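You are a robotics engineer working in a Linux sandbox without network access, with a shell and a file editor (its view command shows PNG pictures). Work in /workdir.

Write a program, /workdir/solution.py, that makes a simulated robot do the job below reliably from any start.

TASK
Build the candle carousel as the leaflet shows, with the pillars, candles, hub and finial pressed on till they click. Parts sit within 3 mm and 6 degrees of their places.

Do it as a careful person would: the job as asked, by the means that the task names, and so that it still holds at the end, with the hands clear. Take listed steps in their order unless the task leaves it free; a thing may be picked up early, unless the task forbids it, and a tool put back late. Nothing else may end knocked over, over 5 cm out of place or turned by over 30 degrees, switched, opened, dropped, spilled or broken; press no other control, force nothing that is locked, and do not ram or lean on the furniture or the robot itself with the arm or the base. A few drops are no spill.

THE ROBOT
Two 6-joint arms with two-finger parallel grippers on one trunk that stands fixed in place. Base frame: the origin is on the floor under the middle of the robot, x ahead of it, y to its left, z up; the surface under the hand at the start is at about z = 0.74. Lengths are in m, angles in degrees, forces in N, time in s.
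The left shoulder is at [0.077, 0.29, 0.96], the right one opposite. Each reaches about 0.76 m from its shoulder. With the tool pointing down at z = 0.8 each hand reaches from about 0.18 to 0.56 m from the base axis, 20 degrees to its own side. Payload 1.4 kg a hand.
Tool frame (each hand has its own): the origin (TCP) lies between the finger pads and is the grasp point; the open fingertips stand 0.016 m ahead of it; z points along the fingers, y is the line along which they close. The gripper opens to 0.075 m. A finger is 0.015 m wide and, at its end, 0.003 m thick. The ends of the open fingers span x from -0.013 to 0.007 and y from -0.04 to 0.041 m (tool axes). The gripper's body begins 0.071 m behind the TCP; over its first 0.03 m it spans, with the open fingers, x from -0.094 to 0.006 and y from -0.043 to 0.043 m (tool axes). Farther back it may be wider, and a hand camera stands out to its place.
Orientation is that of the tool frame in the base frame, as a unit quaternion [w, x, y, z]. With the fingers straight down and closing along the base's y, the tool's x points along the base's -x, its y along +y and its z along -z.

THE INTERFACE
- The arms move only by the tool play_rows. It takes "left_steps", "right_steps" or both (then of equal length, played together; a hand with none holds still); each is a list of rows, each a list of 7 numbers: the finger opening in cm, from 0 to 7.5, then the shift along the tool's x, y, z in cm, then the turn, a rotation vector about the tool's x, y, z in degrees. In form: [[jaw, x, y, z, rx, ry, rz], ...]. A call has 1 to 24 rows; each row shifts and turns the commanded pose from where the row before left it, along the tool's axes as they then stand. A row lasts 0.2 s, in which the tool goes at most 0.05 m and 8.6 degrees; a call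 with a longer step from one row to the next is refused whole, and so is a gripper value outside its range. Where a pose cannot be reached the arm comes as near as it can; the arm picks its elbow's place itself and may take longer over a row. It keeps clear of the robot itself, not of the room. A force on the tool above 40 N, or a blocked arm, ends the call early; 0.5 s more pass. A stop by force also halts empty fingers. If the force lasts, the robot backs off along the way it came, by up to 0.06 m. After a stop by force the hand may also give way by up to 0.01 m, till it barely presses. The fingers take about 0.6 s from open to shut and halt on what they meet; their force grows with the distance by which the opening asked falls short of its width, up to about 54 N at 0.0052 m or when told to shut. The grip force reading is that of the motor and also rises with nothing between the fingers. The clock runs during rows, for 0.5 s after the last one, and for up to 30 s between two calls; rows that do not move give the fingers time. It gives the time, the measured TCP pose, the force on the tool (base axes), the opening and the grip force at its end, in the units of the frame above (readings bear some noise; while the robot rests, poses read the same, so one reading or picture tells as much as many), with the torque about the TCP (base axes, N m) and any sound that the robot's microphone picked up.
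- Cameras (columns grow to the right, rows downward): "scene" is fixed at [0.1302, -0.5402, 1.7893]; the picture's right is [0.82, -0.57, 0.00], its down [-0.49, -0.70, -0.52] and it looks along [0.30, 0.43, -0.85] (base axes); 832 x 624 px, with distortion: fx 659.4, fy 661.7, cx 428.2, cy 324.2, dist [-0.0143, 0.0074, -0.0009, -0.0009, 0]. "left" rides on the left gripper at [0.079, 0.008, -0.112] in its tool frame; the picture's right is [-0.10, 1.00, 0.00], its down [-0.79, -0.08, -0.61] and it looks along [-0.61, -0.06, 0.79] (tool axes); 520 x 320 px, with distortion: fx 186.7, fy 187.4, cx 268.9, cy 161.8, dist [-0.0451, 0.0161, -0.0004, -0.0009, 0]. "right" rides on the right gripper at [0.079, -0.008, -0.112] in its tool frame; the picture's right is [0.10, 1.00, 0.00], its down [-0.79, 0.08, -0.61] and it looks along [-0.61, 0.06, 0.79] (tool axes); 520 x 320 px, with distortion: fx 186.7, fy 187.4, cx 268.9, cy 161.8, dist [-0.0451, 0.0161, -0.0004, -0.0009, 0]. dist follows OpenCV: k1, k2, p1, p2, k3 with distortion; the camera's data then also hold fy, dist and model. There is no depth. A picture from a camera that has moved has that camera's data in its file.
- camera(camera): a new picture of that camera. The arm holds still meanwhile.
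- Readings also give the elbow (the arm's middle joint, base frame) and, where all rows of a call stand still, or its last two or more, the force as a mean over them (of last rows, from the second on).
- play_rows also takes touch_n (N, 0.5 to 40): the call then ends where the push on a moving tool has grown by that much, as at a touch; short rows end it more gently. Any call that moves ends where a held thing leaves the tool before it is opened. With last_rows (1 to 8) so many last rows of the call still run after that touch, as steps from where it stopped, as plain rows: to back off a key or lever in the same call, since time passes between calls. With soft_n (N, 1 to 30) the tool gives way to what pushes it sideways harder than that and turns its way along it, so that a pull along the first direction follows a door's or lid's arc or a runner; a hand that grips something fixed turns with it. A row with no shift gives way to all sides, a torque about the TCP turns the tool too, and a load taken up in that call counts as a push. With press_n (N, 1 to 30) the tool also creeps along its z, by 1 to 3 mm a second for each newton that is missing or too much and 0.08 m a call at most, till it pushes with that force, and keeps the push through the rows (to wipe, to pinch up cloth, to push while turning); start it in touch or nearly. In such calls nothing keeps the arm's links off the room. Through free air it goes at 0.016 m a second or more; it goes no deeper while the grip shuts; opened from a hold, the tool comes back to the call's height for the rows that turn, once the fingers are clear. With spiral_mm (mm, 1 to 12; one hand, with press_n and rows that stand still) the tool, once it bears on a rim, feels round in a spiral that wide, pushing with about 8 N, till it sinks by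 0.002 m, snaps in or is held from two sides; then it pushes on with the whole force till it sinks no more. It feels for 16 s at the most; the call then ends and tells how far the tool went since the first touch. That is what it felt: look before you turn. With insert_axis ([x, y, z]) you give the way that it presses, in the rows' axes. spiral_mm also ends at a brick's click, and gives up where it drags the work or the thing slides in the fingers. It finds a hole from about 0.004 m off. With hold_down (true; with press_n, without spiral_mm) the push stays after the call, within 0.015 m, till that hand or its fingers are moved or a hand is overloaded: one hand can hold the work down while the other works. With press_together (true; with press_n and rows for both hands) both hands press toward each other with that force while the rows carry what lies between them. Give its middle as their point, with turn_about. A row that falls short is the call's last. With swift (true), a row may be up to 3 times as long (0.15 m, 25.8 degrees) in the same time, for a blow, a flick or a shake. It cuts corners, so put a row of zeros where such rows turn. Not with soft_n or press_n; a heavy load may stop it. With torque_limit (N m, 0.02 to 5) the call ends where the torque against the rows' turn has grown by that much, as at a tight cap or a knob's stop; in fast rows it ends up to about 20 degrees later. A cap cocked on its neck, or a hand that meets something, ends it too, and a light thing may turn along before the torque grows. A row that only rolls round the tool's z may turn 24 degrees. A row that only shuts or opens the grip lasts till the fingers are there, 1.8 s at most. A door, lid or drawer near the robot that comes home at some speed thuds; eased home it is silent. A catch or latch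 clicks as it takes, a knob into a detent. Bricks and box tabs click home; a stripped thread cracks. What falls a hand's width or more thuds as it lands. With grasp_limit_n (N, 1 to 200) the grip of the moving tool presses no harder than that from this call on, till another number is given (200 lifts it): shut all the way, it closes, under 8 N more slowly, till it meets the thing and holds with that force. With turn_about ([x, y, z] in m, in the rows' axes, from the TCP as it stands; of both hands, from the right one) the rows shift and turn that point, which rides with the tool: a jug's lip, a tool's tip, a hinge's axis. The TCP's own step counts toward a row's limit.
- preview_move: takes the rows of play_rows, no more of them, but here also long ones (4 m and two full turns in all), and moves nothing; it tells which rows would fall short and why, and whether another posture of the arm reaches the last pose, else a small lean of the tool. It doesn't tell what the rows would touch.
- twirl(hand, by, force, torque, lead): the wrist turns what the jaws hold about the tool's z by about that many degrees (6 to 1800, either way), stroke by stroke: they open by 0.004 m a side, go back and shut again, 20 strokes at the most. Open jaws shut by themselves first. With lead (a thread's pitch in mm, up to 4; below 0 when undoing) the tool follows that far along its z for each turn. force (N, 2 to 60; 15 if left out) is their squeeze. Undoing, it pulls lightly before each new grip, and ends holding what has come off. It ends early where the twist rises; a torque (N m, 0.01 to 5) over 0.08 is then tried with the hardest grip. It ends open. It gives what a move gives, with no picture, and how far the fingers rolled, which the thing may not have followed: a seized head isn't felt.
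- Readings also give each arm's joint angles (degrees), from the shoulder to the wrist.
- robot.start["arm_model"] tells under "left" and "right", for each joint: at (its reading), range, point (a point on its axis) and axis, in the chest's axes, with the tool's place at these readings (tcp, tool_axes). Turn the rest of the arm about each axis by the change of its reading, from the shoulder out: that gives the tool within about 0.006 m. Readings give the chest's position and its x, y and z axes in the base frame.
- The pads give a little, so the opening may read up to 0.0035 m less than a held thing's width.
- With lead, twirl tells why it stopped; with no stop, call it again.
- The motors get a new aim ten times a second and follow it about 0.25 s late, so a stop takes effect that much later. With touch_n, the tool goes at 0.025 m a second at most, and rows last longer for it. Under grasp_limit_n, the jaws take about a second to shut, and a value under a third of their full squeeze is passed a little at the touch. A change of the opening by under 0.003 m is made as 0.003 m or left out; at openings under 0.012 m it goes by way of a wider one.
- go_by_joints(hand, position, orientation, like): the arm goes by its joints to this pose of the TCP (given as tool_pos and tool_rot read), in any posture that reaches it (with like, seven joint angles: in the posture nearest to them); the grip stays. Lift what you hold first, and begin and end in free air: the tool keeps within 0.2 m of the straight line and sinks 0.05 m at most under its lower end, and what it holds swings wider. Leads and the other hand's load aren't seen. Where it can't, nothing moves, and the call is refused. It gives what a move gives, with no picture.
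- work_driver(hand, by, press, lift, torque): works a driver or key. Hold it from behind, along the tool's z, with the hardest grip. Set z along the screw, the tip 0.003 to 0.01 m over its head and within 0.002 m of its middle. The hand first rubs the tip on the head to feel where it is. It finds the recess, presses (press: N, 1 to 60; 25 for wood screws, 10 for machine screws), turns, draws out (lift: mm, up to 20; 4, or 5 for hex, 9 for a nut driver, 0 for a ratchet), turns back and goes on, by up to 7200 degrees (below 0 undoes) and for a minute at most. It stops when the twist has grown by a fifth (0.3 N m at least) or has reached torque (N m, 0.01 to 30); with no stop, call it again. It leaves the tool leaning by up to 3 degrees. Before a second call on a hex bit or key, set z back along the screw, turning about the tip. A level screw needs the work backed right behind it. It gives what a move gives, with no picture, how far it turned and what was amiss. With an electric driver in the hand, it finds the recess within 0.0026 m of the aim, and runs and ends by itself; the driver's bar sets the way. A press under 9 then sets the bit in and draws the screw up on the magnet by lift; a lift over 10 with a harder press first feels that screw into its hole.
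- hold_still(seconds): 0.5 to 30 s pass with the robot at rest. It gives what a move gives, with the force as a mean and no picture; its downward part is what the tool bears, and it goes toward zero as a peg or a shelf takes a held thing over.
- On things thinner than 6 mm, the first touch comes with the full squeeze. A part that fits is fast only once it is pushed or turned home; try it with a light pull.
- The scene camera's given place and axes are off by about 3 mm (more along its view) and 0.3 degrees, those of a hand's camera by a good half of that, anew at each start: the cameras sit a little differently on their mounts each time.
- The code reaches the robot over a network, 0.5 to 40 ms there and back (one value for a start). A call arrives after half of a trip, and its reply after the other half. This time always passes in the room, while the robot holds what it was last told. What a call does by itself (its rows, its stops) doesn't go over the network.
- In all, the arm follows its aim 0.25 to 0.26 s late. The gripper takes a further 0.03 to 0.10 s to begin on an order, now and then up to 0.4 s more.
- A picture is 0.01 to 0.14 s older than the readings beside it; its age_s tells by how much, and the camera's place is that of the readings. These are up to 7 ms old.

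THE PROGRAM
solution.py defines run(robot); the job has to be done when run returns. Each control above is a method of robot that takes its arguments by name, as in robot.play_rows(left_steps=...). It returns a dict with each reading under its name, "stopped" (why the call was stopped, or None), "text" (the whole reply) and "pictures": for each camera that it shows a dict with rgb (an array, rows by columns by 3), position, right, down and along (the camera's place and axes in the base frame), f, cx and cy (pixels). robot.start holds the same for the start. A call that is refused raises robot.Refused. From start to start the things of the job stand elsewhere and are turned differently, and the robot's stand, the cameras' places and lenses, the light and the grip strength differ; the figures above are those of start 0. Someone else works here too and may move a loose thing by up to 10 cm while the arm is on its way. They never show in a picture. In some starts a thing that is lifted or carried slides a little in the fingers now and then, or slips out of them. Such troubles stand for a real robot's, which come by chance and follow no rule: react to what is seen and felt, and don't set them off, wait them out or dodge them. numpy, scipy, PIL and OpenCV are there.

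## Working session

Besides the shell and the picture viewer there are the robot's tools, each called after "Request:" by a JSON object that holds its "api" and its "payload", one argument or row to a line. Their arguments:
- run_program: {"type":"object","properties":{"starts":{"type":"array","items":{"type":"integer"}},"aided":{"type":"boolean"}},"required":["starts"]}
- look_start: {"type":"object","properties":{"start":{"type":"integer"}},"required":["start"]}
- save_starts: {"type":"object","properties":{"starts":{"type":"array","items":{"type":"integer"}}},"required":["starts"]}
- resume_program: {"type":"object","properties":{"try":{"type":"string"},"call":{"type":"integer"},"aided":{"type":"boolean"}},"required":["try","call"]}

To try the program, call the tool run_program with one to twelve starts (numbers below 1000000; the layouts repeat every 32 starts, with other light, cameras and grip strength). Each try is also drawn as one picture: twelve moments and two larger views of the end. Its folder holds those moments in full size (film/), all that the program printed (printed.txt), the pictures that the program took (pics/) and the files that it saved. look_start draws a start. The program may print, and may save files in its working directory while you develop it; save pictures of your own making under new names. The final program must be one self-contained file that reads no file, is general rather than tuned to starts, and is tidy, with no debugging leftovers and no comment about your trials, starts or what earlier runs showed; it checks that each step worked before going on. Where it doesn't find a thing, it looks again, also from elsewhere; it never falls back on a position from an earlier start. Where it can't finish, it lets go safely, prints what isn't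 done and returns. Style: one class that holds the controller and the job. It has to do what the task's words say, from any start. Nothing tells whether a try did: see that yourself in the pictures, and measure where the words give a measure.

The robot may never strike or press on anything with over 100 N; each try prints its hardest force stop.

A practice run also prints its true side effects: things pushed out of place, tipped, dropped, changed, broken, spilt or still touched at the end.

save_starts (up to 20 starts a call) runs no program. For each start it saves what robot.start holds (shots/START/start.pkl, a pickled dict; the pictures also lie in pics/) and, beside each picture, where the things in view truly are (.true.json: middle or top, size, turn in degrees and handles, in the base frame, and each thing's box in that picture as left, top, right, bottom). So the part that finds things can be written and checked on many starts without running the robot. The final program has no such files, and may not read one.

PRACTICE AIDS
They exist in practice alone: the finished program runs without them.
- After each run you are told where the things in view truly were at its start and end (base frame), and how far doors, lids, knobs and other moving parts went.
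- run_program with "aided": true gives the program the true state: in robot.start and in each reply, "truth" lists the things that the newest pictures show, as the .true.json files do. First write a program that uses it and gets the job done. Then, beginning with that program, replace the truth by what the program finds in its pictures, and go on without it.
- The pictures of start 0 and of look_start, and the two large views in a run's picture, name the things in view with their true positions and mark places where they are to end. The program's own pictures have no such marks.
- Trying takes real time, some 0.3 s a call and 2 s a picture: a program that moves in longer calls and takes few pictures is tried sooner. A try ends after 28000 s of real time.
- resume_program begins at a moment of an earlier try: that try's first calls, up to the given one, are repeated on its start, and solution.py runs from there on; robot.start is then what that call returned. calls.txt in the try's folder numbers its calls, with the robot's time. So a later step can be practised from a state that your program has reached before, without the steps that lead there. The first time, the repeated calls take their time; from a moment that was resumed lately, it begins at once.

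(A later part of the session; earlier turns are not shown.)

View /workdir/v/m.png

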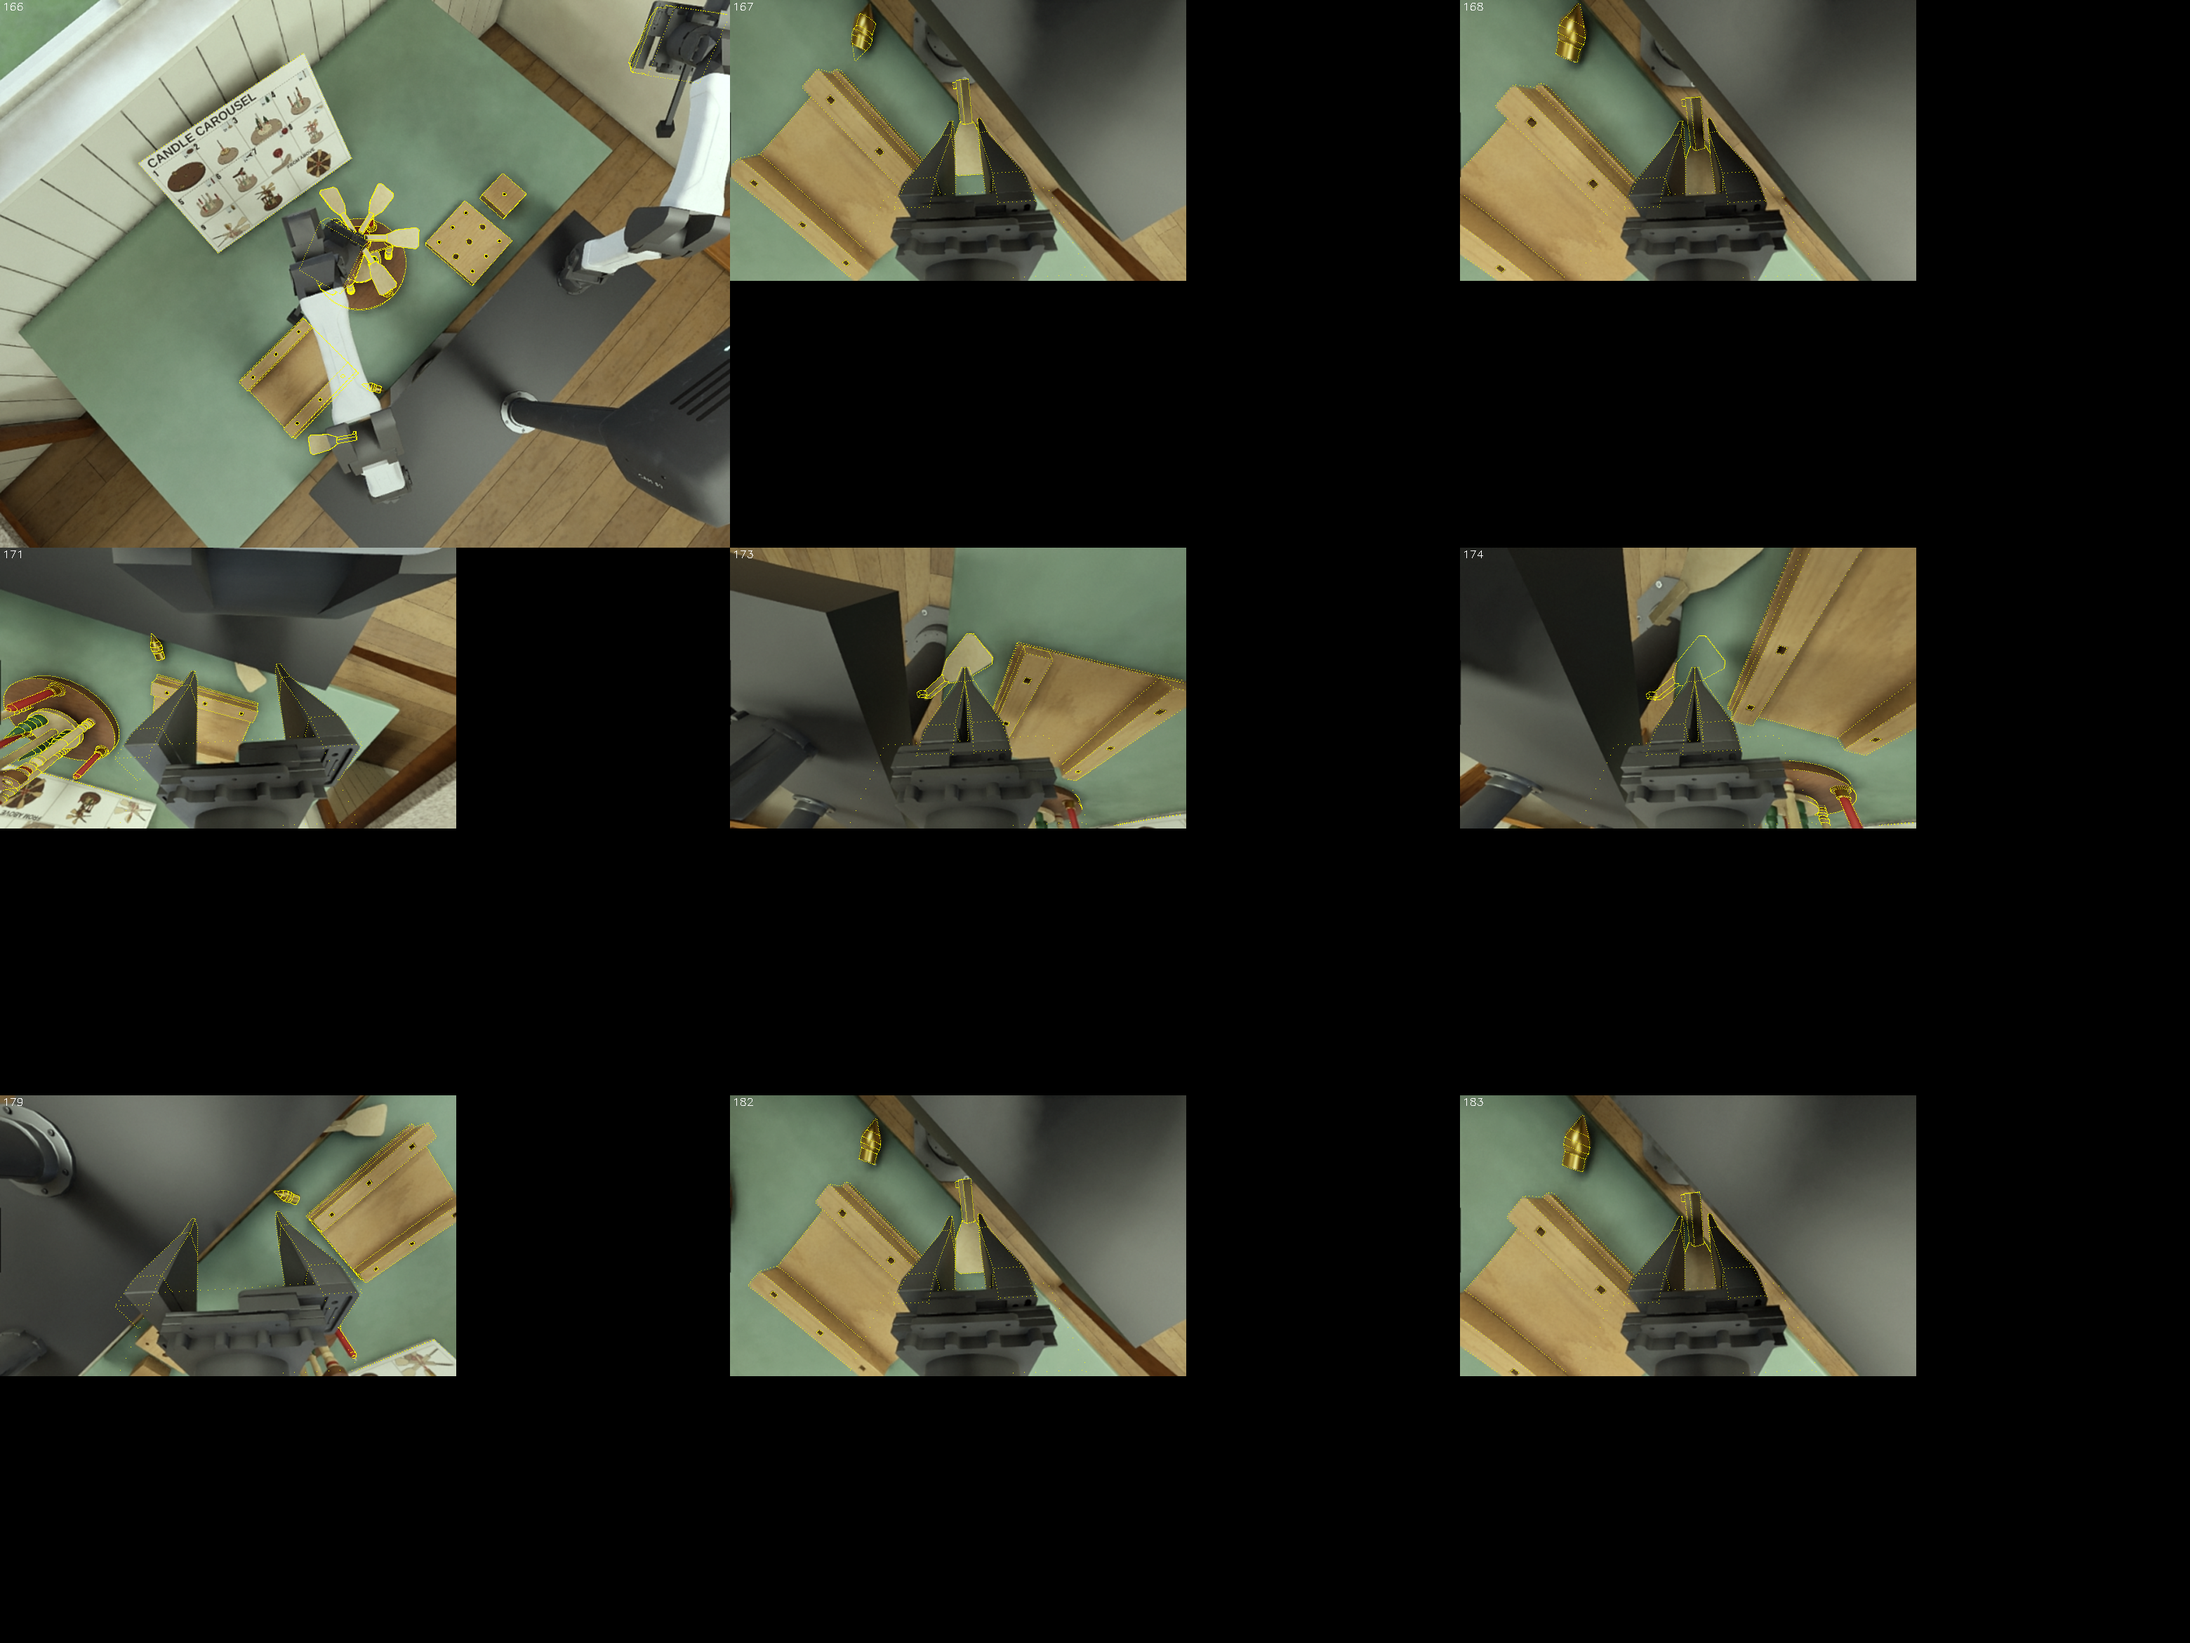

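```bash
cd /workdir; p(){ sed -n "$2" runs/043_start$1/log.txt | grep -v "DOUBT" | sed 's/  */ /g; s/\[ /[/g' | cut -c1-${3:-200}; }; p 15 '499,830p' 190 | grep -v "^$\|CHECKP\|LOOK\|SEARCH\|GONE\|STEP\|load \|near"
```

```text
[736] TROUBLE the left arm was held up
[736] SIGHT vane 1.26 was 0.01 [658.3 -330.1 753.8] False [491. -841. 1.7]
[736] MOVE vane right cost 2.1 from [658.3 -330.1 753.8] to hub [455.4 -54.1 959.9] grip [21. 0. 5.4] [-0.5 0. -0.9] 
[747] SIGHT finial 0.74 was 0.48 [536.1 -266.3 749.6] False [0.1 1.9 1.1]
[747] confirm vane 0.76/178 True [0.8 -0.6 -2. ] [0.2 -0.3 -0.1]
[753] shut 9.0 9.8 [-0.1 -0.4 -1. ]
[760] SIGHT vane 0.79 was 0.00 [175.9 520.5 752.4] False [-225.8 93. 0.5]
[770] down 10 0.6,0.1,2.9/0.0 -0.9,-0.2,-0.9/0.0 -1.2,-0.2,-5.1/0.0 -0.7,0.3,-9.6/0.0
[770] home [-0.7 0.3 2.4] [-0. 0.2 -0. ] soft 4.1
[772] push 2.5 [0.2 0.6 -1.5] 0
[774] RELEASED vane 0.87/177 [0.7 0.1 1.5] tilt 2.7
[774] MOVE vane left cost 3.3 from [474.1 337.8 752.1] to hub [486.8 -49. 960.3] grip [21. 0. 5.4] [0.8 0.2 -0.6] askew
[786] play l 16 at [468.1 355.2 793.7] w 23.7 heard: thud
[786] confirm vane 0.80/67 True [0. 0.1 -0.1] [-0.1 -0. -0. ]
[790] shut 9.0 9.8 [2.8 -0.7 1.2]
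[797] SIGHT vane 1.03 was 0.03 [311.3 551.9 752.4] False [135. 31.4 0.1]
[806] down 10 -0.2,-0.6,2.9/0.0 -0.1,0.2,-1.0/0.0 0.4,0.1,-4.5/0.0 0.5,0.6,-8.2/0.0 -0.1,0.6,-11.4/0.0
[806] home [-0.3 0.6 0.6] [0.1 -0. 0.1] soft 8.0
[808] push 2.5 [-0.8 -1.5 -1. ] 0
[810] RELEASED vane 0.84/43 [0.5 0.1 0.4] tilt 2.2
[810] MOVE vane left cost 2.9 from [311.3 552. 752.4] to hub [452. -36.4 960.1] grip [21. 0. 5.4] [-0.5 0.2 -0.8] askew
[819] confirm vane 0.67/171 True [0.2 -0.4 -1.2] [-2.6 -0.2 -0.7]
[825] shut 8.7 9.8 [-0.4 0.2 0.2]
[840] down 9 -0.5,0.0,3.1/0.0 -0.6,0.9,0.7/0.0 -0.8,1.0,-1.4/0.0 -0.1,0.6,-4.1/0.0 -0.0,0.6,-8.6/0.0 0.6,-0.2,-10.3/0.0
[840] home [0.5 -0.2 1.7] [-0.2 -0.1 -0.2] soft 5.8
[842] push 2.5 [-0.3 0.7 -0.2] 0
[843] play l 1 at [423.5 -26.3 977.5] w 22.8 heard: thud
[844] play l 4 at [401.7 -15.9 1005.7] w 22.8 heard: thud
[844] RELEASED vane 0.06/144 [0. 0. 1.4] tilt 0.2
[844] MOVE vane left cost 3.9 from [587.6 121.8 751.8] to hub [472.7 -61.9 960.2] grip [21. 0. 5.4] [0.8 0.2 -0.6] askew
[851] SIGHT vane 1.13 was 0.90 [584.4 120.9 753.2] False [-3.2 -0.8 1.4]
[851] confirm vane 0.90/87 True [-0. -0.1 0. ] [-0. 0.1 0. ]
[855] shut 9.0 9.8 [3.2 -2.6 3.3]
[870] down 8 -0.5,-0.1,2.3/0.0 0.2,-0.7,-2.5/0.0 0.0,-0.9,-7.7/0.0 0.6,-1.0,-12.4/0.0
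[870] home [0.6 -1. -0.4] [0.3 0.2 0.4] soft 7.2
[872] play l 7 {'pressing': True} at [476.6 -73. 972.6] w 9.0 heard: pop, pop, pop
[872] push 2.5 [1.4 0.8 -0.2] 0
[873] play l 1 at [476. -74.4 968.8] w 23.0 heard: snap, snap, snap
[875] RELEASED vane 0.75/49 [0.5 0.2 0.5] tilt 2.5
[875] MOVE vane left cost 4.5 from [399.4 356.3 753.7] to hub [452.2 -36.2 960.3] grip [21. 0. 5.4] [-0.5 0.2 -0.8] askew
[884] SIGHT vane 1.10 was 0.90 [404.2 354.1 762.7] False [4.8 -2.1 9. ]
[884] SIGHT vane 0.76 new [187.3 456.1 746.2] False 
[884] confirm vane 0.90/141 True [4.8 -2.2 9.1] [-62.7 -167.8 -15.6]
[884] TROUBLE the vane lies otherwise than expected
[884] POKE vane -60 cost 0.2
[907] pick turntable [0. 0. 0. 0. 0. 0.] 0 0 209
[907] MOVE vane left cost 4.5 from [446.1 240.3 765.1] to hub [486.6 -47.3 960.5] grip [21. 0. 5.4] [0.6 0. -0.8] 
[920] SIGHT vane 1.00 was 0.94 [446.4 240.4 764.9] True [0.4 0.1 -0.4]
[920] confirm vane 0.94/51 True [-0.1 -0. 0.2] [-0.1 -0.2 -0. ]
[925] shut 8.7 9.8 [-1.1 1.2 1. ]
[931] DRAWN tray 0.71/307 [4.2 0.7 19.6] [-0.2 -0.9 0.3]
[948] down 12 -0.5,0.1,3.4/0.0 -0.6,0.1,3.0/0.0 -0.2,0.7,-1.0/0.0 1.9,-0.3,-1.9/0.0 0.2,0.6,-4.7/0.0 0.6,0.7,-9.4/0.0
[948] home [0.6 0.8 2.6] [0.3 0.4 0.1] soft 6.8
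[950] push 2.5 [-0.6 -0.2 -3.4] 0
[952] RELEASED vane 0.63/58 [0.4 0.1 0. ] tilt 1.9
[952] DRAG vane left [404. 354.5 762.6] [435.1 470.4 762.6] [-0. 0. -1.]
[964] SIGHT vane 1.27 was 0.90 [398.9 357.7 754.5] False [-5.2 3. -8. ]
[964] confirm vane 0.90/142 True [-4. 3. -11.1] [-62. -167.2 -13.5]
[964] TROUBLE the vane lies otherwise than expected
[964] MOVE vane left cost 9.5 from [399.8 357.6 752. ] to table [368.1 439.5 752.3] grip [8. 0. 5.4] [0. 0.5 -0.9] 
[976] SIGHT vane 1.17 was 0.96 [399.4 357.7 753.4] False [0. 0. 0.3]
[976] confirm vane 0.96/118 True [-0.4 0.1 1.1] [0.5 -0.8 0.3]
[981] shut 9.0 13.8 [-2.9 1.4 2.8]
[993] RELEASED vane 0.97/173 [2.2 -2.8 -1.1] tilt 0.6
[993] POKE vane 45 cost 0.0
[1010] pick turntable [0. 0. 0. -0. -0. -9.] 0 282 294
[1010] MOVE vane left cost 3.3 from [367. 442.4 752.2] to hub [455.5 -31. 960.2] grip [21. 0. 5.4] [-0.5 0.2 -0.8] askew
[1017] SIGHT vane 1.16 was 0.84 [366.7 442.8 752.2] False [-0.2 0.2 -0. ]
[1017] confirm vane 0.84/178 True [-0.1 0.3 -0.1] [-0. -0.4 0.1]
[1022] shut 9.0 9.8 [3.4 2.1 2.3]
[1036] down 7 0.5,0.6,0.9/0.0 0.3,0.7,-4.0/0.0 0.4,1.2,-10.3/0.0
[1036] home [0.4 1. 1.7] [0.6 0.4 -0. ] soft 5.2
[1038] push 2.5 [-0.8 1.1 -1.3] 0
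[1040] RELEASED vane 0.88/172 [0.5 -0. 1. ] tilt 2.0
[1040] DRAG vane left [182.3 453.9 744.2] [267.2 538.7 744.2] [-0.5 0.1 -0.9]
[1040] HELD UP None left hand out of reach, approached as far as the arm can: row 21 (row 21: the arm would meet the robot's body; short by 0.007 m and 1.0 degrees) [198.6 351.4 848.6] [1.7,
[1040] TROUBLE the left arm was held up
[1040] DRAG vane left [182.3 453.9 744.3] [286.2 513.9 744.3] [-0.2 -0.2 -0.9]
[1040] HELD UP None left hand out of reach, approached as far as the arm can: row 1 (row 1: the arm would meet the robot's body; short by 0.006 m and 0.0 degrees) [185.2 397.4 821.4] [0.7, 0
[1040] TROUBLE the left arm was held up
[1040] DRAG vane left [182.3 453.9 744.3] [267.2 538.8 744.3] [-0.5 -0.1 -0.9]
[1066] confirm vane 0.01/84 True [0. -0. 0.] [0. 0. -0.]
[1196] SIGHT vane 0.88 new [174.6 513.3 752.1] False 
[1196] MOVE vane left cost 8.8 from [175. 513.8 752.1] to table [368.1 439.5 752.3] grip [21. 0. 5.4] [0.2 -0. -1. ] 
[1208] confirm vane 0.05/190 True [1.8 2.9 0.2] [0.2 -0.1 -0.1]
[1212] TROUBLE the vane is not between the jaws
```

```bash
cd /workdir && ls && wc -l src/*.py
```

```text
RESUME
__pycache__
build.py
calib0.pkl
calib1.pkl
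collect.py
colours.py
data
dev.py
devshapes.py
exp.py
exp_press.py
explib.py
job.py
kin.py
lg.sh
mkworld.py
mock.py
mont.py
moves.py
old
params.json
pics
play.pkl
probe.pkl
probe2.pkl
prof.py
rect.py
runs
shapefit.py
shots
show.py
sol_dev.py
solution.py
src
src_v41
src_v43
start0
t3.py
t4.py
t5.py
t6.py
t7.py
t8.py
t9.py
t_det.py
t_dz.py
t_h.py
t_k.py
t_mock.py
t_pl.py
t_plan.py
t_press.py
t_rep.py
t_rod.py
t_rp.py
t_rt.py
t_view.py
topview.py
v
world0.pkl
    97 src/a2_kinematics.py
   113 src/a_geometry.py
    53 src/b2_parts.py
   158 src/b_shapes.py
   117 src/c_camera.py
   188 src/d2_detect.py
   148 src/d_fit.py
   139 src/e2_grips.py
   138 src/e_body.py
   329 src/f_control.py
   198 src/g_find.py
   216 src/h_plan.py
   458 src/i_job.py
  2352 total
```

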